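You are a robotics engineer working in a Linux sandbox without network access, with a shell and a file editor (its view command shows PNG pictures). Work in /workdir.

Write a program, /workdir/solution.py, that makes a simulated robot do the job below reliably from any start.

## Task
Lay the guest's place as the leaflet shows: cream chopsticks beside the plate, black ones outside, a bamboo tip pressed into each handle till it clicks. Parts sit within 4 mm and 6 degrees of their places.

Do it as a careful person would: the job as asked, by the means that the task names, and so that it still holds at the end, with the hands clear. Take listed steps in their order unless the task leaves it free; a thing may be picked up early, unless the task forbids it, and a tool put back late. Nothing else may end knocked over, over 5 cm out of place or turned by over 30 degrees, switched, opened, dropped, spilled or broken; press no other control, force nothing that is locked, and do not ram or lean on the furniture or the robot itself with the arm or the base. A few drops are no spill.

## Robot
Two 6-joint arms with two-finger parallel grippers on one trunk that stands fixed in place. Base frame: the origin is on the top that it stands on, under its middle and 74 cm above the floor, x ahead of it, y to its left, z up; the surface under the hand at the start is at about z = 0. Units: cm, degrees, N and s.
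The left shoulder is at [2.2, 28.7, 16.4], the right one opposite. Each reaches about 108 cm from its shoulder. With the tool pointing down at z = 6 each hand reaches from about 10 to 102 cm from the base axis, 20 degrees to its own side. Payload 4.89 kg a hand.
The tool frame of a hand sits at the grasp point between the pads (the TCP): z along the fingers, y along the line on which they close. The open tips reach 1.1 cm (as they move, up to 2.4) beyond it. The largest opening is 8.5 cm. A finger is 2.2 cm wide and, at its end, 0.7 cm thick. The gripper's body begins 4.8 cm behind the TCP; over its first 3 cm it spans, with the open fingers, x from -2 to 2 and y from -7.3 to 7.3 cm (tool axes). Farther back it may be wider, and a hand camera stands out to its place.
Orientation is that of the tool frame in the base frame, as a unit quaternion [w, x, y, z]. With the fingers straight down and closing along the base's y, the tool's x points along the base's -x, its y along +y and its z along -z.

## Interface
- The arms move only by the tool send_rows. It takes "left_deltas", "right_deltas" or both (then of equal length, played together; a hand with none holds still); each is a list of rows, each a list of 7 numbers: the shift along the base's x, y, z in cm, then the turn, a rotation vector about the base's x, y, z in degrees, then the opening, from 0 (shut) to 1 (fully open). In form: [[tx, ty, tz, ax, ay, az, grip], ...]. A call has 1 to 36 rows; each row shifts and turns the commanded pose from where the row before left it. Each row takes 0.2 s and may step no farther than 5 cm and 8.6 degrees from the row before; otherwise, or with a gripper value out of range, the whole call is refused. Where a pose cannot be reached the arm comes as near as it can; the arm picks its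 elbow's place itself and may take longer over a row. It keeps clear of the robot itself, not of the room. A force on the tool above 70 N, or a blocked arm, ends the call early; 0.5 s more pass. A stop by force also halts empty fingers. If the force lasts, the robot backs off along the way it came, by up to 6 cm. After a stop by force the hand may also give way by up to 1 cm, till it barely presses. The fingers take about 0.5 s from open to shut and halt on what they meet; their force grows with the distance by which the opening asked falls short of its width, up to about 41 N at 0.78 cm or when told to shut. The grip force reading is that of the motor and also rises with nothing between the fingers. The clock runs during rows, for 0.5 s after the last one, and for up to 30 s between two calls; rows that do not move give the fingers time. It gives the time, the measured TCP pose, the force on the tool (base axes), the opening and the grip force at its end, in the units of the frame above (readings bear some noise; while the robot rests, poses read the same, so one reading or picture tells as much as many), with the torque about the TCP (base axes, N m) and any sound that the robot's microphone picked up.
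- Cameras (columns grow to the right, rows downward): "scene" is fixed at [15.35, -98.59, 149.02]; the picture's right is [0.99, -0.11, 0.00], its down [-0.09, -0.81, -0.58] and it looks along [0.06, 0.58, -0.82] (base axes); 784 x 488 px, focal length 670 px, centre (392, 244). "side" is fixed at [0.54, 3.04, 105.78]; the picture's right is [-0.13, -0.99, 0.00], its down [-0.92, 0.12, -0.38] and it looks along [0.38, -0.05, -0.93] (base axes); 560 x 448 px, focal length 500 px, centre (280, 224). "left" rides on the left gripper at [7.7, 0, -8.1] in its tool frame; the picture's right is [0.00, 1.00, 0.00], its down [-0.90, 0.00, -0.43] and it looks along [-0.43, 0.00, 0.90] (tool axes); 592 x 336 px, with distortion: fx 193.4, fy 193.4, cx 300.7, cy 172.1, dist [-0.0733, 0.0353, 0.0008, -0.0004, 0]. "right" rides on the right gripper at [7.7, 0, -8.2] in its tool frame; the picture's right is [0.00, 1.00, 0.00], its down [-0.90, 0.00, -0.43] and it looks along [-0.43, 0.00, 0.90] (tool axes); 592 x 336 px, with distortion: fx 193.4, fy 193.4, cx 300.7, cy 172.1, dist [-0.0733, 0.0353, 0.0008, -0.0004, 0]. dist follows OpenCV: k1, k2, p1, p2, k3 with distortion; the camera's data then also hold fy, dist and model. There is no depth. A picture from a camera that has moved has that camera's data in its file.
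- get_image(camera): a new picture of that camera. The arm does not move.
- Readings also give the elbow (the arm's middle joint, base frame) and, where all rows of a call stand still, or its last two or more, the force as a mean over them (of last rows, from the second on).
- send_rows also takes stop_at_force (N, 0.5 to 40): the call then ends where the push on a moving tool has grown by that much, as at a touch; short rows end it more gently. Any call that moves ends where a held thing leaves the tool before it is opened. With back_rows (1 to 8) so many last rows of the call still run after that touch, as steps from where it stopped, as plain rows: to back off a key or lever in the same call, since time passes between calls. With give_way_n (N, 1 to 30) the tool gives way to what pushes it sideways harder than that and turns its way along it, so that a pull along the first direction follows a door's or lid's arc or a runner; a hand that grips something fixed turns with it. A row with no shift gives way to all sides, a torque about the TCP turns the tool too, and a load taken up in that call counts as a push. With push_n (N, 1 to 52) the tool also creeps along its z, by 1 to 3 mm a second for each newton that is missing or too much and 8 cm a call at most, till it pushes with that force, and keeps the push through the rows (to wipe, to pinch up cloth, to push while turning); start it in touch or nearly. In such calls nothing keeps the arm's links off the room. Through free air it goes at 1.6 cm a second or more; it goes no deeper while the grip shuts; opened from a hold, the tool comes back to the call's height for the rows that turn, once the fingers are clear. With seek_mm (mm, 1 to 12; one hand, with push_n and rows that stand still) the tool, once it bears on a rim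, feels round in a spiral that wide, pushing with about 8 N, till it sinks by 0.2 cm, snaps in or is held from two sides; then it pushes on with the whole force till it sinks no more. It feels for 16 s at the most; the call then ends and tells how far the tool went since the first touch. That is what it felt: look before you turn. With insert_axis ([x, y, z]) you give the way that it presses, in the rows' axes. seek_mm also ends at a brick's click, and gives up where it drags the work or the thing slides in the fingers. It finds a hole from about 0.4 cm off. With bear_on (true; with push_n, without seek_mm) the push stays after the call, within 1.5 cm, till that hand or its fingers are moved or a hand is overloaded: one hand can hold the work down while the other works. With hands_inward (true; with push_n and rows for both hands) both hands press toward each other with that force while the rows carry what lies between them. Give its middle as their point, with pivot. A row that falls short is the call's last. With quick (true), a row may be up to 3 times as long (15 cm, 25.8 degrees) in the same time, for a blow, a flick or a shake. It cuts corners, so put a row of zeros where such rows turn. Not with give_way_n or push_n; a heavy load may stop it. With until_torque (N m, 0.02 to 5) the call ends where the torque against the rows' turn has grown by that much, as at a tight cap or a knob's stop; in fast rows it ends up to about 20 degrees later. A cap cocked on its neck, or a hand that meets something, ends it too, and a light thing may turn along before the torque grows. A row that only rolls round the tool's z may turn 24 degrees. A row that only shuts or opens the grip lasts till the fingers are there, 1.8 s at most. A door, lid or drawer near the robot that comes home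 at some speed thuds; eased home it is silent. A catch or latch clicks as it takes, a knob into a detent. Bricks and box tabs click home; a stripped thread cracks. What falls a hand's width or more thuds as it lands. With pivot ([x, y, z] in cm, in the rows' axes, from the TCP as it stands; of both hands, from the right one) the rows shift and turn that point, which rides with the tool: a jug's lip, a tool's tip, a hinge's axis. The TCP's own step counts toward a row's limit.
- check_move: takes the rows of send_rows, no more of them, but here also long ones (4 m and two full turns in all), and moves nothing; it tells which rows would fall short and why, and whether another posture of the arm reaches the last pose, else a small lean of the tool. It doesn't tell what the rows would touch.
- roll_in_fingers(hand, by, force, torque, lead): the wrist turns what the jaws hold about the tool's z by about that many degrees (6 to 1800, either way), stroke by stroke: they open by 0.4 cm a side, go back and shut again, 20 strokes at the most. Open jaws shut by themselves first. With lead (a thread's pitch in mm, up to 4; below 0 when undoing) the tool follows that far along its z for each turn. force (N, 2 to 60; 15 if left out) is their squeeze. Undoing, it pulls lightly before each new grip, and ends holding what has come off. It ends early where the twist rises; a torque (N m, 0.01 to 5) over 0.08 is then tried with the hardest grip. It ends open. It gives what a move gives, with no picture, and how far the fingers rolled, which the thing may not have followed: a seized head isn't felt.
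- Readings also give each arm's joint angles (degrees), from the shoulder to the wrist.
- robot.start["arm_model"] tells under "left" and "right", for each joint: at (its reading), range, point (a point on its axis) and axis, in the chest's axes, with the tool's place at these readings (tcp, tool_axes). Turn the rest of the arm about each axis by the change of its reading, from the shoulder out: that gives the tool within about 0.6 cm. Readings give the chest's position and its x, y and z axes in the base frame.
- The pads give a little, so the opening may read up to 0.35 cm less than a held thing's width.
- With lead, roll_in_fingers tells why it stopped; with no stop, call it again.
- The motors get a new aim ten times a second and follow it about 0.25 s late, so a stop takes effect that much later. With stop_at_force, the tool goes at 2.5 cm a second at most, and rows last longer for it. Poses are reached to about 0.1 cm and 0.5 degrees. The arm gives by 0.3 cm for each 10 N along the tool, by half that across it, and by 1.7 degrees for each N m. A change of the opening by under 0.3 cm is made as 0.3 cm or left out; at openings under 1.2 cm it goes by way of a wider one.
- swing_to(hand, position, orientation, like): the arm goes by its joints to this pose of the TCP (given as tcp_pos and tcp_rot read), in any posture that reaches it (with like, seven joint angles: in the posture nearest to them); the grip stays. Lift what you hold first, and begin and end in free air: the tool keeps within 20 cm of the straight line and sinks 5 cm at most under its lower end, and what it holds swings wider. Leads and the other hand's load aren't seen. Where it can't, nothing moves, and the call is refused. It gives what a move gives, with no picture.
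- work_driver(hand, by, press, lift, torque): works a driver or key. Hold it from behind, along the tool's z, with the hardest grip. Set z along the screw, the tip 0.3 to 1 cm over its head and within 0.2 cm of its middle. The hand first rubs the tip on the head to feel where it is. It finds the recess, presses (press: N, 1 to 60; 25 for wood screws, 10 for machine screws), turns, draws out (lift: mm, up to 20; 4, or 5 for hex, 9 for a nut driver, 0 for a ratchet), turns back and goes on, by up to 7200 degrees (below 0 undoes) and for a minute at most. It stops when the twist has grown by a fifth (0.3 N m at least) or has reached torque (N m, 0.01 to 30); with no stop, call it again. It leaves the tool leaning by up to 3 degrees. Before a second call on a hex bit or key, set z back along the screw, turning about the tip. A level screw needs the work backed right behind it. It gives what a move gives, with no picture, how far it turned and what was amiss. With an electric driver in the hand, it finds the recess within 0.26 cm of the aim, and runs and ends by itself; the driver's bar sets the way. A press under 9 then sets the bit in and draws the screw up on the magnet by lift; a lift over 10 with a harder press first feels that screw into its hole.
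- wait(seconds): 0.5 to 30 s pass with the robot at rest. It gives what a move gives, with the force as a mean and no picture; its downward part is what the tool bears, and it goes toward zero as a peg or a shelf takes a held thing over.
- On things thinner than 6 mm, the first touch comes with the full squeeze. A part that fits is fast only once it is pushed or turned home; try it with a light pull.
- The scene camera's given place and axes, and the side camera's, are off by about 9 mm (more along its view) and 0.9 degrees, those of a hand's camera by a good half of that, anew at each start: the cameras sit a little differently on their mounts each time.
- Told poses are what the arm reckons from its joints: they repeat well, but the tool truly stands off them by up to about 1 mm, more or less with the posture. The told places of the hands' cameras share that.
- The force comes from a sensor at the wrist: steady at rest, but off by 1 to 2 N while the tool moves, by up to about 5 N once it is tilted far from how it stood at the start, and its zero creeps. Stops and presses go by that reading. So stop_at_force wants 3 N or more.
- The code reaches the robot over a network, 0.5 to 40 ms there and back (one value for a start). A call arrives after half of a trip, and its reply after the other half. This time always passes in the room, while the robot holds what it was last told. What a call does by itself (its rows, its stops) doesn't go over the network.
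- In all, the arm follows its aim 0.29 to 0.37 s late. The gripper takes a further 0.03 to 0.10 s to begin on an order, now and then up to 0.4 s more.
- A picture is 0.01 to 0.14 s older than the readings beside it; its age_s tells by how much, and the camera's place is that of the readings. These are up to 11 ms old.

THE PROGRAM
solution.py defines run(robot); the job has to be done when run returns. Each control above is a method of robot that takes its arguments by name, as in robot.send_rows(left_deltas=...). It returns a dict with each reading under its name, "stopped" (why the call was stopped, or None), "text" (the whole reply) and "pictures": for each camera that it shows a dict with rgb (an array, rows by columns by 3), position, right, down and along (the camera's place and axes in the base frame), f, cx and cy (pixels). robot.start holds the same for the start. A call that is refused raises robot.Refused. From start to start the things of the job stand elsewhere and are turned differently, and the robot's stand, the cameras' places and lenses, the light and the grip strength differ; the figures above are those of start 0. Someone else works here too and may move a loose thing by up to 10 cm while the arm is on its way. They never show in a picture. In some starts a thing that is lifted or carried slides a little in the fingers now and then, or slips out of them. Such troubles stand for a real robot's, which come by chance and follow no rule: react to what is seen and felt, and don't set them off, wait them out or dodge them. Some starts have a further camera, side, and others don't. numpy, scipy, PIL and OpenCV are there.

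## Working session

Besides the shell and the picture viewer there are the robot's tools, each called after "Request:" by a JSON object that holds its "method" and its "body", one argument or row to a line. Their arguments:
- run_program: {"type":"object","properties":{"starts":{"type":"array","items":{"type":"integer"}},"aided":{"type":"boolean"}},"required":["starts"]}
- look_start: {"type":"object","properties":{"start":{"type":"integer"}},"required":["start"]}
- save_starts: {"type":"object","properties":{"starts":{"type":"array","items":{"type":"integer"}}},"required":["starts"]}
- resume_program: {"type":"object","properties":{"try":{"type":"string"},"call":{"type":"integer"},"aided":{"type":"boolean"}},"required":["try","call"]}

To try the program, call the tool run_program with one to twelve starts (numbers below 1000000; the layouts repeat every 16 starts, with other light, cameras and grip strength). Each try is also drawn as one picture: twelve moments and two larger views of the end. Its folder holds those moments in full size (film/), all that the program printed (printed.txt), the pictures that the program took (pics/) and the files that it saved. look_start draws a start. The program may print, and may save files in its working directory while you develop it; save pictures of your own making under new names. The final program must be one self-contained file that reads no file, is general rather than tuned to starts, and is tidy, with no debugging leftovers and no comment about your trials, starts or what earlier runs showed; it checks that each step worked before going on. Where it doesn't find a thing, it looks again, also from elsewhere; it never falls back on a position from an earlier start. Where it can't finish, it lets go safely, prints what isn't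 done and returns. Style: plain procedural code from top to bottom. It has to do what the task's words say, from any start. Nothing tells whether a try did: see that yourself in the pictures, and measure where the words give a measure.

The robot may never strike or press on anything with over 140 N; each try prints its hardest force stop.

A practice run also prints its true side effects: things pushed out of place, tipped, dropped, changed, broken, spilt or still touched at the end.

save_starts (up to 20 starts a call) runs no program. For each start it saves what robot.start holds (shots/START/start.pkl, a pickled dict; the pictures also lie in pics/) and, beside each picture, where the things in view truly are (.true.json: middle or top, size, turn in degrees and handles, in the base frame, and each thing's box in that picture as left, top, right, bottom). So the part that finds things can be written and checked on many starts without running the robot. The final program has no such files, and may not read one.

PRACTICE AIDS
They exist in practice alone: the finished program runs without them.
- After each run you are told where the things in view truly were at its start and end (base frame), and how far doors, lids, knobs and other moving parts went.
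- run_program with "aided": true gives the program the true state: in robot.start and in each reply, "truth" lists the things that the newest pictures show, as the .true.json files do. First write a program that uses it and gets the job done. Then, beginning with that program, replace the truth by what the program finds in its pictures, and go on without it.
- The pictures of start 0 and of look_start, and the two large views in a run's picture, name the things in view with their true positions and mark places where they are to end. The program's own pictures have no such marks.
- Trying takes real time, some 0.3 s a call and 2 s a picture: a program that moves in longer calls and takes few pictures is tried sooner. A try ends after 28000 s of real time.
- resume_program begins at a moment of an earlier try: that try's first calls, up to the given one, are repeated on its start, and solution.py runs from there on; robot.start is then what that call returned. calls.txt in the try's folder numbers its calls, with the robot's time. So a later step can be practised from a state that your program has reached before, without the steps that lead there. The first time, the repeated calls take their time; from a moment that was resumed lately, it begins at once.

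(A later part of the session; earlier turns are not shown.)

```bash
cd /workdir/dev; cat p2_board.py p3_things.py; cat t51.py
```

```text
def in_sight(view, points):
    """Which points fall in the part of the picture that the gripper leaves free."""
    column, row = np.moveaxis(project(view, points), -1, 0)
    local = (points - view.at) @ view.axes.T
    inside = (local[..., 2] > 4) & (np.abs(column - 296) < 288) & (np.abs(row - 154) < 146)
    aside = np.abs(column - project(view, view.tcp)[0])
    gap = 7.6 * view.jaws - 2
    return inside & ~((row > 192) & (aside > gap) & (aside < gap + 45 + 1.9 * np.maximum(row - 225, 0)))


def screened(view, points):
    """Which points the other hand hides."""
    rays, balls = points - view.at, view.screen[:, :3] - view.at
    share = np.clip(rays @ balls.T / np.sum(rays ** 2, 1, keepdims=True), 0, 1)
    return np.any(np.linalg.norm(share[..., None] * rays[:, None] - balls, axis=2) < view.screen[:, 3] + 0.3, axis=1)


def crossings(view, points, tangents):
    """The pixels of points on lines, and the lines' normals in the picture (to their right, seen from above)."""
    pixels = project(view, points)
    along = project(view, points + 0.05 * tangents) - pixels
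    return pixels, along[:, ::-1] * [-1, 1] / (np.linalg.norm(along, axis=1, keepdims=True) + 1e-9)


def profiles(image, pixels, normals):
    """Samples the image across lines, at the PROFILE steps."""
    across = pixels[:, None] + PROFILE[:, None] * normals[:, None]
    return np.mean([sample(image, across + k * normals[:, None, ::-1] * [-1, 1]) for k in (-1.5, -0.5, 0.5, 1.5)], 0)


def peaks(response, reach):
    """Where each profile's response peaks within the reach, and how high; zero if it only rises to an end."""
    near = np.abs(PROFILE) <= reach + 0.25
    response = response[:, near]
    best = response[:, 1:-1].argmax(1) + 1
    before, top, after = (response[np.arange(len(best)), best + k] for k in (-1, 0, 1))
    between = np.clip(0.5 * (before - after) / np.minimum(before - 2 * top + after, -1e-9), -1, 1)
    return PROFILE[near][best] + between / 4, np.where((top >= before) & (top >= after), top, 0.0)


def softened(errors, scale):
    """The errors, with the large ones scaled down so that outliers do not pull a fit."""
    return np.sign(errors) * scale * np.sqrt(np.log1p((errors / scale) ** 2))


# ---------------------------------------------------------------- the board

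def gold_lines(covered):
    """Points on the board's gold lines, with the lines' directions, but for those that parts cover."""
    lines = [([u, DASH_V, 0], [1, 0, 0]) for u in LANES if "cream" not in covered]
    for kind, (u, v), radius in (("plate", PLATE_SPOT, PLATE_RING), ("cup", CUP_SPOT, CUP_RING)):
        if kind not in covered:
            lines += [(heading(angle) * radius + [u, v, 0], heading(angle + 90)) for angle in np.arange(0, 360, 45 / radius)]
    boxes = [((0, 0), BORDER_HALF, 0.0)] + ([] if "rest" in covered else [(REST_SPOT, FRAME_HALF, FRAME_TOP)])
    for (u, v), (a, b), z in boxes:
        for side in (-1, 1):
            lines += [([u + t, v + side * b, z], [1, 0, 0]) for t in np.arange(0.7 - a, a - 0.6, 0.6)]
            lines += [([u + side * a, v + t, z], [0, 1, 0]) for t in np.arange(0.7 - b, b - 0.6, 0.6)]
    return np.array(lines, float).transpose(1, 0, 2)


def trace_lines(view, board, lines, reach):
    """The line points that show in the view, with the pixels where they do and their normals."""
    points = to_base(board, lines[0])
    pixels, normals = crossings(view, points, lines[1] @ thing_axes(board).T)
    gold = profiles(view.rgb[..., 1] - view.rgb[..., 2], pixels, normals)
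    offsets, strength = peaks(-ndimage.gaussian_filter1d(gold, 6.0, axis=1, order=2) * 36, reach)
    seen = in_sight(view, points)
    seen &= strength > max(1.5, 0.3 * np.percentile(strength[seen], 75) if seen.any() else 0)
    return lines[0][seen], (pixels + offsets[:, None] * normals)[seen], normals[seen]


def fit_board(views, board, mount, covered, free, reaches=(6, 3, 1.5)):
    """Fits the board's place and the camera's mount, as far as they are free, to the gold lines.

    Also gives how many of the lines' points agree.
    """
    lines, state = gold_lines(covered), np.r_[board, mount]

    def misfit(change):
        trial = state + change @ free
        errors = [np.sum((project(mounted(view, trial[5:]), to_base(trial[:5], points)) - pixels) * normals, 1)
                  for view, (points, pixels, normals) in zip(views, traces)]
        return np.r_[softened(np.concatenate(errors), reach / 5), 0.3 * change]

    for reach in reaches:
        traces = [trace_lines(mounted(view, state[5:]), state[:5], lines, reach) for view in views]
        fit = least_squares(misfit, np.zeros(len(free)))
        state = state + fit.x @ free
    for view in views:
        mounted(view, state[5:])
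    return state[:5], state[5:], int(np.sum(np.abs(fit.fun[:-len(free)]) < 0.35))


# ---------------------------------------------------------------- the things

def layers(view, kind):
    """For each pixel, from 0 to 255, how much its colour is that of the kind of thing; then its colour."""
    if kind not in view.layers:
        red, green, blue = np.moveaxis(np.log((cv2.GaussianBlur(view.rgb, (0, 0), 0.6) + 8) / (view.grey + 8)), -1, 0)
        redness, blueness, spread, faint, full = COLOURS[kind]
        tint = np.hypot(red - green - redness, blue - green - blueness) / spread
        likeness = np.clip((green - faint) / (full - faint), 0, 1) / (1 + tint ** 4)
        if kind == "rest":  # its glaze flares white, where the board's flares pink
            likeness = np.maximum(likeness, np.clip((view.rgb.min(2) - 170) / 70, 0, 1) * (view.rgb[..., 1] > view.rgb[..., 0] - 10))
        view.layers[kind] = np.dstack([255 * likeness, view.rgb]).astype(np.uint8)
    return view.layers[kind]


def outline(kind, eye):
    """A thing's edges as seen from the eye, in its own frame.

    Gives points, the edges' directions (anticlockwise round the thing) and weights: 1 where the thing's
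    colour ends at a side, 3 where it does at an end, 0 on other edges.
    """
    length, width, height, radius = SHAPES[kind]
    edges = []
    for angle in range(0, 360, 8) if radius else ():
        bare = kind == "plate" or heading(angle) @ eye < radius + 0.15 * eye[2]
        edges += [(*(heading(angle) * r + height * UP), *heading(angle + 90), bare and r == RIMS[kind][0]) for r in RIMS[kind]]
    for side in () if radius else (-1, 1):
        forth, over = (-side, 0, 0), (0, side, 0)
        if kind == "tip":
            flank = side * np.array([eye[2], -eye[1]]) / np.hypot(eye[1], eye[2])
            shade = [0, 0.16 * abs(flank[1])]  # its dark underside makes it look higher from aside
            edges += [(x, *flank * np.interp(x, *TIP_RADII) + shade, *forth, 1) for x in np.arange(-4.0, 4.1, 0.3)]
            cap = np.array([side * (length - 0.2), 0, 0])
            across = np.cross(eye - cap, cap) / np.linalg.norm(np.cross(eye - cap, cap))
            out = np.cross(across, eye - cap) / np.linalg.norm(eye - cap)
            edges += [(*cap + 0.2 * out + y * across, *across, 3) for y in (-0.03, -0.01, 0.01, 0.03)]
            continue
        if kind == "rest":
            sides = [(end * x, side * 1.07, z, *forth, 1) for end in (-1, 1) for x, z in REST_PROFILE]
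            ends = [(side * 5.92, y, height, *over, 3) for y in (-0.6, 0.0, 0.6)]
            edges += [(side * x, y, height, *over, 0) for x in NOTCH_EDGES for y in (-0.6, 0.0, 0.6)]
        else:
            sides = [(x, side * 0.42, height, *forth, x < FERRULE) for x in [*np.arange(-7.8, 6.8, 0.65), *np.arange(7.0, 8.2, 0.22)]]
            ends = [(side * 8.2 + 0.02, y, height, *over, 3 * (side < 0)) for y in (-0.18, -0.06, 0.06, 0.18)]
            x, z, count = FERRULE_EDGES[kind]
            edges += [(x, side * y, z, 0, 1, 0, kind == "cream") for y in np.linspace(0.01, 0.25, count)]
        for top, face_shows in ((sides, side * eye[1] > width + 0.1 * eye[2]), (ends, side * eye[0] > length + 0.1 * eye[2])):
            edges += [(*edge[:6], 0) for edge in top] + [(*edge[:2], -height, *edge[3:]) for edge in top[::2]] if face_shows else top
    edges = np.array(edges, float)
    return edges[:, :3] - np.outer(edges[:, 2] > 0, ROUNDING[kind] * UP), edges[:, 3:6], edges[:, 6]


def edges_in(view, kind, place):
    """The thing's edges in the view: their pixels, outward normals and weights, how far the pixels move
    for each unit of displacement, and the pixels to a centimetre there."""
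    points, tangents, weights = outline(kind, to_thing(place, view.at))
    seen = in_sight(view, to_base(place, points)) & ~screened(view, to_base(place, points))
    points, tangents = points[seen], tangents[seen]
    pixels, normals = crossings(view, to_base(place, points), tangents @ thing_axes(place).T)
    rates = np.array([project(view, to_base(displaced(place, *step), points)) - pixels for step in 0.01 * np.eye(5)]) * 100
    return SimpleNamespace(pixels=pixels, normals=normals, weights=weights[seen], rates=rates, along=points[:, 0],
                           scale=view.focal[0] / np.linalg.norm(to_base(place, points) - view.at, axis=1))


def standing_out(view, kind, place, trials, width):
    """For each trial displacement, how clearly the thing's colour ends within the width of its outline, plus how
    strong the picture's edges are there (each from 0 to 1)."""
    edges = edges_in(view, kind, place)
    if len(edges.pixels) < 12:
        return np.zeros(len(trials))
    pixels = edges.pixels + np.tensordot(trials, edges.rates, 1)
    outward = edges.normals * np.maximum(width * edges.scale, 1.0)[:, None]
    step = sample(layers(view, kind), pixels - outward) - sample(layers(view, kind), pixels + outward)
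    contrast = np.abs(step[..., 1]) + np.abs(step[..., 2]) + np.abs(step[..., 3])
    contrast = np.average(contrast / (contrast + 60), 1, np.maximum(edges.weights, 1))
    return contrast + (np.average(step[..., 0] / 255, 1, edges.weights) if np.count_nonzero(edges.weights) > 7 else contrast / 2)


def match(views, kind, place, slack, effort=1.0):
    """The place, within the slack (along, left, up, yaw, slope), at which the thing stands out best in the views.
    Of two places that look alike, the nearer wins."""
    dice = np.random.default_rng(0)
    for count, share, width in ((2500 * np.count_nonzero(slack), 1.0, 0.2), (3000, 0.4, 0.12), (2000, 0.15, 0.06)):
        trials = dice.uniform(-1, 1, (int(count * effort), 5)) * slack * share
        trials[0] = 0
        scores = sum(standing_out(view, kind, place, trials, width) for view in views) - 0.05 * np.hypot(*trials[:, :2].T)
        place = displaced(place, *trials[scores.argmax()])
    return place


def trace_edges(view, edges, reach):
    """How many pixels outside the outline the picture's edges lie, and how far each is to be trusted (0 to 1)."""
    slopes = ndimage.gaussian_filter1d(profiles(view.rgb, edges.pixels, edges.normals), 3.0, axis=1, order=1)
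    offsets, strength = peaks(4 * np.linalg.norm(slopes, axis=2), reach)
    return offsets, np.sqrt(np.clip((strength - 1.5) / 6, 0, 1))


def refine(views, kind, place, slack):
    """Fits the place to the edges in the pictures, to a fraction of a pixel; the outline may look a little swollen or shrunk."""
    free = np.flatnonzero(slack)
    for reach in (2.0, 1.25):
        rates, offsets = [np.zeros((0, len(free) + 1))], [np.zeros(0)]
        for view in views:
            edges = edges_in(view, kind, place)
            if len(edges.pixels):
                found, trust = trace_edges(view, edges, reach)
                rates.append(np.c_[np.sum(edges.rates[free] * edges.normals, 2).T, edges.weights > 0] * trust[:, None])
                offsets.append(found * trust)
        rates, offsets = np.vstack(rates), np.concatenate(offsets)
        fit = least_squares(lambda step: np.r_[softened(rates @ step - offsets, 0.5), 0.3 * step / np.r_[slack[free], 0.5]],
                            np.zeros(len(free) + 1))
        place = displaced(place, *np.clip(fit.x[:-1] @ np.eye(5)[free], -slack, slack))
    return place


def clarity(view, kind, place):
    """How clearly the thing shows there, by its colour and its edges: 0.6 to 1.5 if it does."""
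    return standing_out(view, kind, place, np.zeros((1, 5)), 0.18)[0]


def fit_thing(views, kind, place, slack):
    """The thing's place, within about the slack (along, left, up, yaw, slope) of the given one."""
    slack = np.array(slack, float)
    if kind in RIMS:
        slack[1], slack[3:] = slack[0], 0
    return refine(views, kind, match(views, kind, place, slack), slack)
from dn import *
import dv
G=vars(dv)
def first_survey(name):
    n=len(glob.glob(f'/workdir/runs/{name}/v*.pkl')); out=[]
    for i in range(n):
        v=load(name,[i])[0]
        if v.by[0] in('take',): break
        out.append(v)
    return out
if __name__=='__main__':
  for name in sys.argv[1:]:
    vs=first_survey(name); sw=[v for v in vs if v.by[0]=='sweep'][:10]
    for v in sw: v.grey=[u for u in vs if u.hand==v.hand][-1].grey
    print(name,[v.i for v in sw],'grey',sw[0].grey,sw[-1].grey)
    for k in SHAPES:
        for t in alltruth(sw,k):
            near=showing(sw,k,t); s,f=confirmed(sw,k,t.copy())
            print(' ',k,t[:2],len(near),'score %.2f'%s,'/',SURE[k],'clar',np.array([clarity(v,k,f) for v in near]),'doubt %.2f'%doubt(sw,k,f),'err',(f-t)[:3])
```

```bash
cd /workdir/dev; cat p5_plan.py
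```

```text
# ---------------------------------------------------------------- keeping clear

def hand_balls(hand, pose, jaws):
    """Balls (x, y, z, radius) that cover the fingers, the gripper, its camera and the wrist."""
    half = jaws / 2
    finger = [(x * (1.1 - r), half + r, FINGER_REACH - back, r) for x in (-1, 0, 1) for back, r in ((0.4, 0.36), (1.45, 0.68), (2.6, 0.68))]
    finger += [(0, half + 1.2, -1.4, 1.1), (0, 0.7 * half + 2.3, -3.6, 1.5), (0, 0.2 * half + 4.5, -6.6, 1.9)]
    balls = np.array([(x, side * y, z, r) for x, y, z, r in finger for side in (-1, 1)]
                     + [(0, 0, -8, 3.4), (0, 0, -13, 4.4), (0, 0, -19, 4.4), (8.2, 0, -9.5, 2.8), (5, 0, -12, 2.8)], float)
    balls[:, :3] = pose[:3] + balls[:, :3] @ tool_axes(pose).T
    return np.vstack([balls, np.c_[wrist_joints(hand, pose), [5.5] * 3]])


def thing_balls(kind, place):
    length, _, height, radius = SHAPES[kind]
    size = min(height, 1.2)
    ring = [heading(angle) * (radius - size) + (size - height) * UP for angle in range(0, 360, 20)]
    points = to_base(place, ring if radius else np.outer(np.linspace(-length, length, 15), [1, 0, 0]))
    return np.c_[points, np.full(len(points), size)]


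def whole(part):
    """The part, with the tip that sits in it."""
    return [part, part.mate] if part.mate and part.mate.clicked else [part]


def part_balls(part, place):
    return np.vstack([thing_balls(each.kind, displaced(place, along)) for each, along in zip(whole(part), (0, SEATED))])


def gap_to(balls, place, shape):
    out = np.maximum(np.abs(to_thing(place, balls[:, :3])) - shape[:3], 0)
    return np.min(np.hypot(np.maximum(np.hypot(out[:, 0], out[:, 1]) - shape[3], 0), out[:, 2]) - balls[:, 3])


def clearance(job, balls, ignored=()):
    """The least distance from the balls to the leaflet, the walls, the camera pole and the parts."""
    boxes = job.fixtures + [(part.place, SHAPES[part.kind]) for part in job.parts
                            if part.place is not None and not any(part is other for other in ignored)]
    return min((gap_to(balls, *box) for box in boxes), default=np.inf)


def has_room(job, hand, pose, jaws, ignored):
    """Whether the hand fits there: the fingers by a hair, all the rest by a good margin."""
    balls = hand_balls(hand, pose, jaws)
    balls[:, 3] += np.where(balls[:, 3] > 1, 0.8, 0.1)
    span = np.linalg.norm(wrist_joints(hand, pose)[2] - shoulder(hand))
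    return 15 < span < 80 and clearance(job, balls, ignored) > 0


def way_to(job, hand, pose):
    """A path up, across and down to the pose, no higher than it takes to keep the hand and its load clear."""
    start, end, load = job.aim[hand], unwound(hand, pose), job.load[hand]

    def clear(at):
        balls = hand_balls(hand, at, reading(job, hand, "width"))
        if load:
            balls = np.vstack([balls, part_balls(load.part, riding(load.part.place, load.pose, at))])
        return np.min(balls[:, 2] - balls[:, 3]) > 3.2 and clearance(job, balls, whole(load.part) if load else []) > 0.8

    def paths(detours):
        for height in (6, 8, 10, 13, 17, 22, 30, 40):
            upright = [moved(p, max(height - p[2], 0) * UP) for p in (start, end)]
            slanted = [backed(p, max(height - p[2], 0) / -tool_axes(p)[2, 2]) for p in (start, end)]
            middle = np.r_[38.0, (upright[0] + upright[1])[1:] / 2]
            aside = [moved(p, np.r_[38, 30 * SIDE[hand], p[2]] - p[:3]) for p in upright]
            for path in ([upright[0], *aside, upright[1]],) if detours else (upright, [upright[0], middle, upright[1]], slanted):
                if height >= min(start[2], end[2], 40) - 4 and all(
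                        clear(a + (b - a) * k) for a, b in zip(path, path[1:]) for k in np.linspace(0, 1, 20)):
                    yield path + [end]

    return next((path for detours in (False, True) for path in islice(paths(detours), 6) if reachable(job, (hand, path))), None)


def travel(job, hand, *poses):
    """Goes to the first of the poses to which there is a clear way."""
    for pose in poses:
        path = way_to(job, hand, pose)
        if path:
            return go(job, hand, *path, **({"step": 2.0, "turn": 5.0} if job.load[hand] else {}))
    raise Setback(f"the {hand} hand has no clear way")


def look_from(job, hand, poses, jaws=JAWS):
    """A view from the first of the poses that the hand can get to, with its fingers opened out of the way."""
    travel(job, hand, *(pose for pose in poses if has_room(job, hand, pose, jaws, [])))
    set_jaws(job, hand, jaws)
    return look(job, hand)


def park(job, hand, high=False):
    pose = np.array([40.0, 10, 55, 0, 0, 0]) if high and hand == "left" else HOME[hand]
    if np.linalg.norm(job.aim[hand][:3] - pose[:3]) > 1:
        travel(job, hand, pose)


def other(hand):
    return HANDS[hand == "left"]


# ---------------------------------------------------------------- grasps, as poses about a part's middle

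def pinch(along, below, tilt, yaw=0.0, roll=0.0):
    """Grips a long part from above, with the fingers' lowest corner that far below its middle."""
    depth = FINGER_REACH - (below - FINGER_HALF * abs(np.sin(np.radians(tilt)))) / np.cos(np.radians(tilt))
    axes = Rotation.from_euler("x", roll, degrees=True).as_matrix() @ tool_axes([0, 0, 0, yaw, tilt, 0])
    return backed(pose_of([along, 0, 0], axes), depth)


def rim_pinch(direction, side):
    """Grips the plate's rim from that direction, with one finger under it and one inside."""
    point = 6.9 * heading(direction) + 1.1 * UP - 1.4 * heading(direction, 38)
    return backed(np.r_[point, direction + 90 * side, 0, 52 * side], 2.4)


def grasps(kind, exact):
    """The ways to grip a part, the best first. A rest that need not be set down exactly may also be gripped askew."""
    if kind == "rest":
        square = [(0, 25, 0), (3.2, 25, 0), (3.2, 45, 0), (0, 8, 0)]
        askew = [(along, 25, roll * side) for roll in (10, 18) for along in (0, 3.2) for side in (1, -1)]
        return [pinch(along * sign, 0.35 - abs(roll) / 80, tilt, yaw, roll)
                for along, tilt, roll in square + askew * (not exact) for sign, yaw in ((1, 0), (-1, 180))]
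    if kind in HANDLES:
        return [pinch(along, 0.45, tilt, yaw) for along in (0, 2.5, -2.5) for yaw in (0, 180) for tilt in (8, 22, -8)]
    if kind == "cup":
        return [np.array([0, 0, 1.2, yaw, tilt, 0]) for tilt in (0, 15) for yaw in (0, -45, 45, -90, 90, -135, 135, 180)]
    return [rim_pinch(direction, side) for direction in range(-180, 180, 20) for side in (1, -1)]


def tip_grasps(tip):
    """The ways to grip a tip: slanted on its tray, nearly upright if it may lie flat, and elsewhere along it after a setback."""
    along = (0.35, 0.35, 1.9, -0.6)[tip.setbacks % 4]
    slanted = [pinch(along, 1.05, tilt, 0, roll) for tilt in (20, 10) for roll in (0, 18, -18)]
    upright = [pinch(along, 0.7, 6, 0, roll) for roll in (0, 10, -10)]
    return slanted + upright if tip.place[2] == STORED["tip"] and not tip.setbacks else upright + slanted


def usable(job, hand, grasp, part, place):
    """The hand's poses before and at this grip of the part, if there is room for both."""
    pose = carried(grasp, ORIGIN, place)
    poses = [backed(pose, 4.5), pose]
    return poses if all(has_room(job, hand, p, OPENING[part.kind], [part, part.mate]) for p in poses) else None


def target(job, goal, turn=0.0):
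    u, v, height, yaw, slope = goal
    return np.r_[to_base(job.board, [u, v, height]), job.board[3] + yaw + turn, slope]


def plan_carry(job, part, goal):
    """Picks the hand, the grasp and, for a part that looks the same turned, its turn on the board.

    After setbacks with the part, it goes on to the next best ways.
    """
    turns = {"rest": (0, 180), "cup": range(0, 360, 45), "plate": range(0, 360, 20)}.get(part.kind, (0,))
    for hand in HANDS if part.kind in RIMS else HANDS[::-1]:
        park(job, other(hand), high=part.place[1] > 25)
        set_jaws(job, hand, OPENING[part.kind])
        options = []
        for rank, grasp in enumerate(grasps(part.kind, goal is part.goal)):
            take = usable(job, hand, grasp, part, part.place)
            for turn in turns if take else ():
                leave = usable(job, hand, grasp, part, target(job, goal, turn))
                if leave:
                    swing = abs(unwound(hand, take[1])[3] - unwound(hand, leave[1])[3])
                    stray = sum(np.hypot(*(backed(p[1], 24)[:2] - job.board[:2])) for p in (take, leave))
                    path = [backed(take[1], 10), take[1], moved(take[1], 2 * UP), moved(leave[1], 10 * UP), leave[1], backed(leave[1], 10)]
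                    options.append((swing / 60 + (stray / 8 if part.kind == "plate" else rank), grasp, turn, path))
        options.sort(key=lambda option: option[0])
        best = list(islice((option for option in options[:50] if reachable(job, (hand, option[3]))), 1 + part.setbacks // 2))
        if best:
            return hand, *best[-1][1:3]
    raise Setback(f"no hand can take the {part.name}")


def joining_place(job, spot):
    """Where a handle that lies at this spot is held for the joining."""
    place = target(job, spot)
    return moved(place, (BOARD_TOP + JOINING_HEIGHT - displaced(place, SEATED)[2]) * UP)


def spare_spots(job, part):
    """Spots on the board's free half, turned to suit the arms, that have room for the part, and for a handle's tip."""
    spots = [(-7, v, SHAPES[part.kind][2], yaw - job.board[3], 0) for yaw in (-90, -45, 0) for v in (0, 5, -7.5)]
    spans = (0, SEATED) if part.mate else (0,)
    return [spot for spot in spots if all(
        clearance(job, thing_balls(part.kind, displaced(target(job, spot), along)), [part]) > 2 for along in spans)]


def plan_joining(job, tip):
    """Picks the spot for the joining, the hand that brings the tip, its grasp, its pose for the push on the tip's point,
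    and the other hand's hold on the handle. The spot is the handle's own place, unless that keeps leading to setbacks."""
    handle = tip.mate
    holds = [pinch(-2.5, 0.45, -8), pinch(-2.5, 0.55, -20), pinch(-2.5, 0.55, 22, 180), pinch(-4.5, 0.55, -25)]
    for spot in [handle.goal] * (tip.setbacks < 3) + spare_spots(job, handle):
        place = joining_place(job, spot)
        for hand in HANDS if 35 < wrap(place[3]) < 170 else HANDS[::-1]:
            helper = other(hand)
            park(job, helper)
            set_jaws(job, hand, OPENING["tip"])
            set_jaws(job, helper, OPENING[handle.kind])
            for grasp in tip_grasps(tip):
                push = pinch(SHAPES["tip"][0] + FINGER_HALF + 0.6, 1.1, 0, 0, grasp[5])
                take, wait, leave = (usable(job, hand, grasp, tip, at) for at in
                                     (tip.place, displaced(place, SEATED + 3.6), displaced(place, SEATED)))
                behind = usable(job, hand, push, tip, displaced(place, ENTERED))
                if not (take and wait and leave and behind and reachable(job, (hand, [moved(take[0], 8 * UP), take[1]]))):
                    continue
                pressed = carried(push, ORIGIN, displaced(place, SEATED - 1.2))
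                for hold in holds:
                    keep = usable(job, helper, hold, handle, target(job, spot))
                    if keep and reachable(job, (hand, [moved(wait[1], 8 * UP), wait[1]]),
                                          (helper, [moved(keep[1], 8 * UP), keep[1], carried(hold, ORIGIN, place)]),
                                          (hand, [leave[1], behind[1], pressed, backed(pressed, 5.5)]),
                                          (helper, [keep[1], backed(keep[1], 8)])):
                        return spot, hand, grasp, push, hold
    raise Setback(f"the hands cannot bring the {tip.name} to its handle")
```

```bash
cd /workdir/dev; cat p7_steps.py; cat dbg.py
```

```text
# ---------------------------------------------------------------- taking and laying

def holds(job, hand, part):
    return abs(reading(job, hand, "width") - GRIPPED[part.kind]) < 0.3


def sight_closely(views, part, slack):
    """Notes where the part is. From so close, fingers and glare hide a handle's ends too much to show a small shift along it."""
    place = sight(views, part.kind, part.place, slack)
    shift = to_thing(part.place, place[:3])[0]
    part.place = displaced(place, -shift) if part.kind in HANDLES and abs(shift) < 0.45 else place


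def take(job, hand, part, grasp):
    """Looks at the part from close by, grips it and checks the grip."""
    for _ in range(3):
        expected = part.place
        travel(job, hand, backed(carried(grasp, ORIGIN, expected), 4.5))
        views = [look(job, hand)]
        sight_closely(views, part, (2.5, 1.0, 0, 5, 0))
        if np.hypot(*(part.place - expected)[:2]) < 0.6:
            break
    if part.kind == "tip" and facing(views, part.kind, part.place) < 0:
        job.close_ups = views
        raise Setback(f"the {part.name} lies the other way round")
    pose = carried(grasp, ORIGIN, part.place)
    go(job, hand, backed(pose, 4.0))
    if feel(job, hand, (pose - job.aim[hand])[:3], 5.0, step=0.2):
        blocked = np.linalg.norm((pose - job.aim[hand])[:3]) > (1.2 if part.kind == "tip" else 0.55)
        go(job, hand, backed(job.aim[hand], 3.0 if blocked else 0.12), step=0.3)
        if blocked:
            raise Setback(f"something is in the way to the {part.name}")
    if part.kind == "plate":  # it sags in the fingers and comes down a little nearer to them
        part.place = displaced(part.place, *0.23 * grasp[:2] / np.hypot(*grasp[:2]))
    job.load[hand] = SimpleNamespace(part=part, pose=measured_pose(job, hand), home=part.place)
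    set_jaws(job, hand, 0.0)
    if not holds(job, hand, part):
        raise Setback(f"the fingers did not get the {part.name}")


def sight_load(job, hand, views, slack):
    """Sees how the part sits in the fingers now, as far as there are views of it."""
    load, pose = job.load[hand], measured_pose(job, hand)
    if not holds(job, hand, load.part):
        raise Setback(f"the {load.part.name} has slipped")
    load.part.place, load.pose = riding(load.part.place, load.pose, pose), pose
    if views:
        sight_closely(views, load.part, slack)


def release(job, hand):
    """Opens the fingers, unless they are empty, and draws them off the part."""
    load, job.load[hand] = job.load[hand], None
    load.part.place = riding(load.part.place, load.pose, measured_pose(job, hand))
    if reading(job, hand, "width") > 0.15:
        set_jaws(job, hand, OPENING[load.part.kind])
    go(job, hand, backed(job.aim[hand], 4.5), step=0.7)


def set_down(job, hand, part, spot, turn=0.0, slide=2.5):
    """Lines the held part up above its place and lowers it till it stands; the rest has to sink into its frame.

    The fingers hide too much of the cup and the plate to see how they sit.
    """
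    load, framed = job.load[hand], part.kind == "rest" and spot is part.goal
    for _ in range(4):
        views = [] if part.kind in RIMS else [look(job, hand)]
        for view in views:
            sight_board(job, view)
        sight_load(job, hand, views, (slide, 0.3, 0, 0.5, 0))
        goal = target(job, spot, turn)
        pose = carried(load.pose, part.place, goal)
        go(job, hand, np.r_[pose[:2], job.aim[hand][2], pose[3:]], step=0.5, turn=2.0)
        feel(job, hand, (pose[2] - 0.7 - job.aim[hand][2]) * UP, 3.0)
        if framed and 0.22 < job.aim[hand][2] - pose[2] < 0.8:
            send(job, hand, [[0.0] * 6 + [job.grip[hand]]] * 2, push_n=8, seek_mm=3, insert_axis=[0, 0, -1])
            job.aim[hand] = measured_pose(job, hand)
        if not framed or job.aim[hand][2] - pose[2] < 0.22:
            release(job, hand)
            part.place[[2, 4]] = goal[[2, 4]]
            job.covered.add(part.kind)
            return
        go(job, hand, moved(job.aim[hand], 1.5 * UP), step=0.5)
    raise Setback(f"the {part.name} does not settle in its place")


def carry(job, part, spot):
    """Brings the part to a spot on the board. Gives the hand that did it."""
    hand, grasp, turn = plan_carry(job, part, spot)
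    take(job, hand, part, grasp)
    above = unwound(hand, moved(carried(job.load[hand].pose, part.place, target(job, spot, turn)), 2 * UP))
    distance, swing = np.hypot(*(above - job.aim[hand])[:2]), abs(above[3] - job.aim[hand][3])
    lift = 0.3 if part.kind in HANDLES and distance < 0.5 and swing < 3 else 2.0
    go(job, hand, moved(job.aim[hand], lift * UP), step=lift / 4)
    if distance > 1.5 or swing > 10:
        travel(job, hand, above)
    set_down(job, hand, part, spot, turn)
    return hand


def lay(job, part):
    for tolerance in (0.17, 0.17, 0.2, TOLERANCE):
        if inspect(job, carry(job, part, part.goal), part, tolerance):
            return
    raise Setback(f"the {part.name} does not stay in its place")


def put_aside(job, part):
    """Puts the part on the board's free half, if there is room."""
    for spot in sorted(spare_spots(job, part), key=lambda spot: abs(spot[1] - part.goal[1]))[:1]:
        carry(job, part, spot)


def make_room(job, part):
    """After setbacks with a part, puts aside the loose parts that crowd it, and fetches the rest to where it is easy to grip."""
    for near in job.parts if part.setbacks > 1 else ():
        shape = SHAPES[near.kind]
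        loose = not (near is part or near.done or near.kind == "tip")
        if loose and gap_to(thing_balls(part.kind, part.place), near.place, shape) < 2.5 * shape[2]:
            put_aside(job, near)
    if part.kind == "rest" and np.hypot(*(part.place - job.board)[:2]) > 20:
        put_aside(job, part)


# ---------------------------------------------------------------- joining

def look_from_aside(job, hand, handle):
    """A view of the handle's mouth from the side, which shows how high the other hand holds the tip."""
    near = np.sign(to_thing(handle.place, shoulder(hand))[1])
    points = [to_base(handle.place, [along, 13 * side, 14]) for along in (0, -4, -8) for side in (near, -near)]
    poses = [camera_pose(point, handle.place[3], -10) for point in points]
    return look_from(job, hand, [pose for pose in poses if reachable(job, (hand, [moved(pose, 5 * UP), pose]))], OPENING[handle.kind])


def enter(job, hand, tip, rise):
    """Slides the tip's peg into the handle, as far as it goes lightly, aiming that much above the mouth.
    True if it went in; if not, draws it back."""
    load, handle = job.load[hand], tip.mate
    axis = thing_axes(handle.place)[:, 0]
    go(job, hand, *(carried(load.pose, tip.place, displaced(handle.place, SEATED + gap, up=rise)) for gap in (3.2, 1.85)), step=0.5, turn=2.0)
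    touched = feel(job, hand, -2.0 * axis, 8)
    for each in HANDS:
        sight_load(job, each, [], None)
    distance = to_thing(handle.place, tip.place[:3])[0]
    if job.heard_click or touched and distance < ENTERED:
        return True
    feel(job, hand, (SEATED + 3.6 - distance) * axis, 40, step=0.3)
    return False


def press_home(job, hand, tip, push):
    """Lets go of the tip and pushes on its point with the shut fingers, as a grip would slide before the click."""
    axis = thing_axes(tip.mate.place)[:, 0]
    tip.place, job.load[hand] = displaced(tip.mate.place, to_thing(tip.mate.place, tip.place[:3])[0]), None
    set_jaws(job, hand, OPENING["tip"])
    go(job, hand, carried(push, ORIGIN, tip.place), step=0.7, turn=3.0)
    set_jaws(job, hand, 0.0)
    for force in (16, 21):
        feel(job, hand, -3.0 * axis, force)
        if job.heard_click:
            break
    tip.clicked = job.heard_click
    feel(job, hand, 1.2 * axis, 40, step=0.3)
    go(job, hand, backed(job.aim[hand], 4.5), step=1.0)
    if not tip.clicked:
        raise Setback(f"the {tip.name} does not click home")


def join(job, tip):
    """One hand holds the handle just clear of where it lies while the other presses the tip into it."""
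    handle = tip.mate
    spot, hand, grasp, push, hold = plan_joining(job, tip)
    helper = other(hand)
    if spot is not handle.goal:
        carry(job, handle, spot)
        park(job, helper)
        set_jaws(job, hand, OPENING["tip"])
        set_jaws(job, helper, OPENING[handle.kind])
    take(job, hand, tip, grasp)
    go(job, hand, moved(job.aim[hand], 2 * UP), step=0.5)
    travel(job, hand, carried(job.load[hand].pose, tip.place, displaced(joining_place(job, spot), SEATED + 3.6, up=0.5)))
    for rise in (0.0, 0.0, 0.2, -0.2):
        aside = look_from_aside(job, helper, handle)
        take(job, helper, handle, hold)
        go(job, helper, moved(job.aim[helper], (joining_place(job, spot) - target(job, spot))[:3]), step=0.15)
        view = look(job, hand)
        sight_board(job, view)
        for each in (view, aside):
            fit_board([each], job.board, job.mount[each.hand], job.covered, FREE_CAMERA)
        sight_load(job, hand, [view, aside], (2.0, 0.3, 1.6, 0, 10))
        sight_load(job, helper, [view], (0.8, 0.5, 0, 1.5, 0))
        job.heard_click = False
        if enter(job, hand, tip, rise):
            press_home(job, hand, tip, push)
        set_down(job, helper, handle, spot, slide=0.0)
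        if tip.clicked:
            park(job, helper)
            return None if inspect(job, hand, handle, 0.17) else lay(job, handle)
    raise Setback(f"the {tip.name} does not go into its handle")


def let_go(job):
    """Puts down what the hands hold, where it came from if they can get there, and takes them out of the way."""
    for hand in sorted(HANDS, key=lambda hand: not (job.load[hand] and job.load[hand].part.kind == "tip")):
        load = job.load[hand]
        if load and holds(job, hand, load.part):
            home = carried(load.pose, load.part.place, load.home)
            if np.hypot(*(job.aim[hand] - home)[:2]) > 1.0:
                with suppress(Setback):
                    travel(job, hand, moved(home, 2 * UP))
            feel(job, hand, min(home[2] - 1.0 - job.aim[hand][2], -0.3) * UP, 3.0)
        if load:
            with suppress(Setback):
                release(job, hand)
    for hand in 2 * HANDS:  # one arm may have to wait for the other
        with suppress(Setback):
            if job.aim[hand][2] < 14:
                go(job, hand, backed(job.aim[hand], 14 - job.aim[hand][2]), step=2.0)
            park(job, hand)


# ---------------------------------------------------------------- the job

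def new_part(name, kind, goal, mate=None):
    return SimpleNamespace(name=name, kind=kind, goal=goal, mate=mate, place=None, clicked=False, done=False, setbacks=0)


def list_parts():
    """The parts in the leaflet's order, each with its place on the board."""
    handles = [new_part(f"{kind} handle {k + 1}", kind, (u, BUTT_V + 8.3, 1.04, 90, STICK_SLOPE))
               for k, (kind, u) in enumerate(zip(("cream", "cream", "black", "black"), LANES))]
    tips = [new_part(f"tip {k + 1}", "tip", (u, BUTT_V + 8.3 + SEATED, 1.85, 90, STICK_SLOPE), handles[k])
            for k, u in enumerate(LANES)]
    for tip in tips:
        tip.mate.mate = tip
    return [new_part("chopstick rest", "rest", (*REST_SPOT, 0.9, 0, 0)), *handles, *tips,
            new_part("cup", "cup", (*CUP_SPOT, 2.6, 0, 0)), new_part("plate", "plate", (*PLATE_SPOT, 1.2, 0, 0))]


def work(job):
    """Looks the table over and does what is still to do. True if there was nothing."""
    let_go(job)
    survey(job)
    undone = [part for part in job.parts if not part.done]
    for part in undone:
        try:
            if part.setbacks:
                make_room(job, part)
            if not part.clicked:
                (join if part.kind == "tip" else lay)(job, part)
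        except Setback:
            part.setbacks += 1
            raise
        part.done = True
    return not undone


def run(robot):
    job = SimpleNamespace(robot=robot, reply=robot.start, parts=list_parts(), board=None, covered=set(), fixtures=[], table=None,
                          close_ups=[], heard_click=False, aim={}, grip=dict.fromkeys(HANDS, 1.0), load=dict.fromkeys(HANDS),
                          mount=dict.fromkeys(HANDS, np.zeros(6)), grey=dict.fromkeys(HANDS, np.full(3, 110.0)))
    for hand in HANDS:
        job.aim[hand] = measured_pose(job, hand)
    for hand in HANDS:
        raised = np.r_[job.aim[hand][:2], max(job.aim[hand][2], 35.0), job.aim[hand][3:]]
        with suppress(Setback):
            go(job, hand, raised, np.r_[38.0, raised[1:]])
    for _ in range(ROUNDS):
        try:
            if work(job):
                break
        except Setback as setback:
            print(f"Setback: {setback}.")
    let_go(job)
    undone = [part.name for part in job.parts if not part.done]
    print("Not done: " + ", ".join(undone) + "." if undone else "The place is laid.")


# ======== debugging wrappers (development only)
import pickle, sys, time, traceback, builtins
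np.set_printoptions(precision=2, suppress=True, linewidth=220)
_LOG = open('log.txt', 'w', buffering=1)
def log(*a): builtins.print(*a, file=_LOG)
def print(*a): log('!!', *a); builtins.print(*a)
def kind_of(name):
    for k, n in (('cream', 'cream'), ('black', 'black'), ('tip', 'bamboo'), ('rest', 'k rest'), ('plate', 'plate'), ('cup', 'cup'), ('board', 'board')):
        if n in name: return k
def tplace(t):
    k = kind_of(t['name']); c = list(t['centre'])
    if k in ('cream', 'black', 'tip'): return np.array(c + [t['yaw'] + 90, 90 - t['tilt']], float)
    if k == 'board': c[2] = 1.0
    return np.array(c + [t['yaw'], t['tilt']], float)
class Stop(Exception): pass
class Spy:
    def __init__(s, robot): s.r = robot; s.last = {}; s.n = {}
    def __getattr__(s, name):
        f = getattr(s.r, name)
        if name not in ('get_image', 'send_rows', 'check_move', 'wait'): return f
        def g(**k):
            s.n[name] = s.n.get(name, 0) + 1
            s.last[name] = r = f(**k); return r
        return g
_look, _send, _run, _reachable, _sight, _go, _inspect, _survey, _feel = look, send, run, reachable, sight, go, inspect, survey, feel
ROUNDS = 7; _N = [0]; _JOB = [None]; STOP_AFTER_SURVEY = False
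def _stack(n=4):
    f = sys._getframe(2); names = []
    while f and len(names) < n:
        if not f.f_code.co_name.startswith(('<', '_', 'wrapped')) and f.f_code.co_name not in ('run', 'look_from', 'work', 'paths') and f.f_code.co_name not in names: names.append(f.f_code.co_name)
        f = f.f_back
    return names
def look(job, hand):
    _JOB[0] = job
    v = _look(job, hand)
    v.truth = job.robot.last['get_image'].get('truth') or []
    if _N[0] == 0: log('get_image keys', list(job.robot.last['get_image']))
    d = {a: b for a, b in vars(v).items() if a != 'layers'}
    d['rgb'] = v.rgb.astype(np.uint8); d['aim'] = job.aim[hand]; d['by'] = _stack(3)
    d['board'] = job.board; d['mount'] = dict(job.mount); d['t'] = job.reply.get('t'); d['covered'] = set(job.covered)
    d['parts'] = [(p.name, p.kind, p.place) for p in job.parts]; d['pose'] = measured_pose(job, hand)
    d['load'] = {h: l and (l.part.name, l.part.kind, riding(l.part.place, l.pose, measured_pose(job, h))) for h, l in job.load.items()}
    pickle.dump(d, open(f'v{_N[0]:03d}.pkl', 'wb')); log(f'  [v{_N[0]:03d} {hand} {" ".join(d["by"])} call {sum(job.robot.n.values())}]'); _N[0] += 1
    return v
def _terr(truth, kind, place):
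    ts = [tplace(t) for t in truth if kind_of(t['name']) == kind]
    if not ts: return None
    t = min(ts, key=lambda t: np.linalg.norm(t[:3] - place[:3]))
    if kind in RIMS: return np.r_[place[:3] - t[:3], t[4]]
    return np.r_[to_thing(t, place[:3]), wrap(place[3] - t[3], 180 if kind == 'rest' else 360), place[4] - t[4]]
def sight(views, kind, place, slack):
    try: f = _sight(views, kind, place, slack)
    except Setback:
        log('     sight FAILED', kind, 'exp-truth', _terr(views[0].truth, kind, place)); raise
    log('     sight', kind, 'moved', np.r_[to_thing(place, f[:3]), f[3:] - place[3:]], 'err', _terr(views[0].truth, kind, f), 'clar', np.array([clarity(v, kind, f) for v in views]))
    return f
def inspect(job, hand, part, tolerance):
    e = _inspect(job, hand, part, tolerance); truth = job.robot.last['get_image'].get('truth') or []
    b = [tplace(t) for t in truth if kind_of(t['name']) == 'board']
    log('     inspect', part.name, e, to_thing(job.board, part.place[:3])[:2] - part.goal[:2], 'board err', (job.board - b[0])[[0, 1]] if b else None,
        'true', b and min((to_thing(np.r_[b[0][:3], job.board[3], 0], tplace(t)[:3])[:2] - part.goal[:2] for t in truth if kind_of(t['name']) == part.kind), key=np.linalg.norm, default=None))
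    return e
def survey(job):
    t = time.process_time(); log('== survey t', job.reply['t']); truth = {}
    n0 = _N[0]
    try: _survey(job)
    except Setback as e:
        if not STOP_AFTER_SURVEY: raise
        print(e)
    finally:
        for k in range(n0, _N[0]):
            for x in pickle.load(open(f'v{k:03d}.pkl', 'rb'))['truth']: truth[x['name'], tuple(x['centre'])] = x
        log('   board', job.board, 'mount', job.mount, 'cpu', round(time.process_time() - t), 'leaf', job.fixtures and job.fixtures[0][0])
        for p in job.parts: log('   stock', p.name, p.place, p.done, None if p.place is None else _terr(list(truth.values()), p.kind, p.place))
    if STOP_AFTER_SURVEY: raise Stop
def send(job, hand, rows, **o):
    s = _send(job, hand, rows, **o)
    extra = [l for l in job.reply['text'].split('\n') if not l.startswith(('t:', 'left_', 'right_', 'chest', 'left joints', 'right joints', 'truth'))]
    if extra: log('  >>', job.reply['t'], hand, ' '.join(_stack()[1:]), ':', ' | '.join(extra).replace("the force on the tool changed by as much as was asked; the commanded pose now lies on the row's line, as far along as the tool got", 'touch')[:300], reading(job, hand, 'ft_force'), reading(job, hand, 'width'))
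    return s
def go(job, hand, *poses, **o):
    try: _go(job, hand, *poses, **o)
    finally:
        miss = measured_pose(job, hand) - unwound(hand, poses[-1])
        if np.abs(miss[:3]).max() > 0.06 or np.abs(miss[3:]).max() > 0.4: log('     miss', hand, _stack(2), miss)
def feel(job, hand, shift, force, **o):
    a = job.aim[hand]; r = _feel(job, hand, shift, force, **o); d = (job.aim[hand] - a)[:3]; n = np.linalg.norm(shift) + 1e-9
    log('     feel', hand, _stack(1), 'asked %.2f went %.2f' % (n, d @ shift / n), 'aside', d - shift * (d @ shift) / n / n, r, reading(job, hand, 'ft_force'))
    return r
def reachable(job, *legs):
    r = _reachable(job, *legs)
    if not r: log('   unreach', _stack(2), [(h, np.round(p[-1])) for h, p in legs], job.robot.last['check_move']['text'].replace('\n', ' ')[:110])
    return r
def _traced(name):
    f = globals()[name]
    def wrapped(job, part, *a):
        if name in ('lay', 'join', 'make_room'): log('==', name, part.name, part.place, 't', job.reply['t'])
        r = f(job, part, *a)
        if name.startswith('plan'): log('   plan', r)
        return r
    globals()[name] = wrapped
for _name in ('lay', 'join', 'make_room', 'plan_carry', 'plan_joining'): _traced(_name)
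def _verdict(job):
    truth = job.robot.get_image(camera='scene').get('truth') or []
    for k in range(_N[0] - 1, -1, -1):
        have = {}
        for t in truth: have[t['name']] = have.get(t['name'], 0) + 1
        older = pickle.load(open(f'v{k:03d}.pkl', 'rb'))['truth']
        truth += [t for t in older if t['name'] not in have]
    b = [tplace(t) for t in truth if kind_of(t['name']) == 'board']
    if not b: return
    b = np.r_[b[0][:3], job.board[3], 0]; out = []
    for p in job.parts:
        ts = [to_thing(b, tplace(t)[:3]) - p.goal[:3] for t in truth if kind_of(t['name']) == p.kind]
        out.append(min((np.linalg.norm(t) for t in ts), default=99)); log('final', p.name, min(ts, key=np.linalg.norm) if ts else None)
    print('errors', np.array(out))
def run(robot):
    spy = Spy(robot); t = time.time()
    try: _run(spy)
    except Stop: pass
    except Exception: print(traceback.format_exc()[-600:])
    if not STOP_AFTER_SURVEY: _verdict(_JOB[0])
    print('calls', spy.n, 'real', round(time.time() - t), 'cpu', round(time.process_time()))
```

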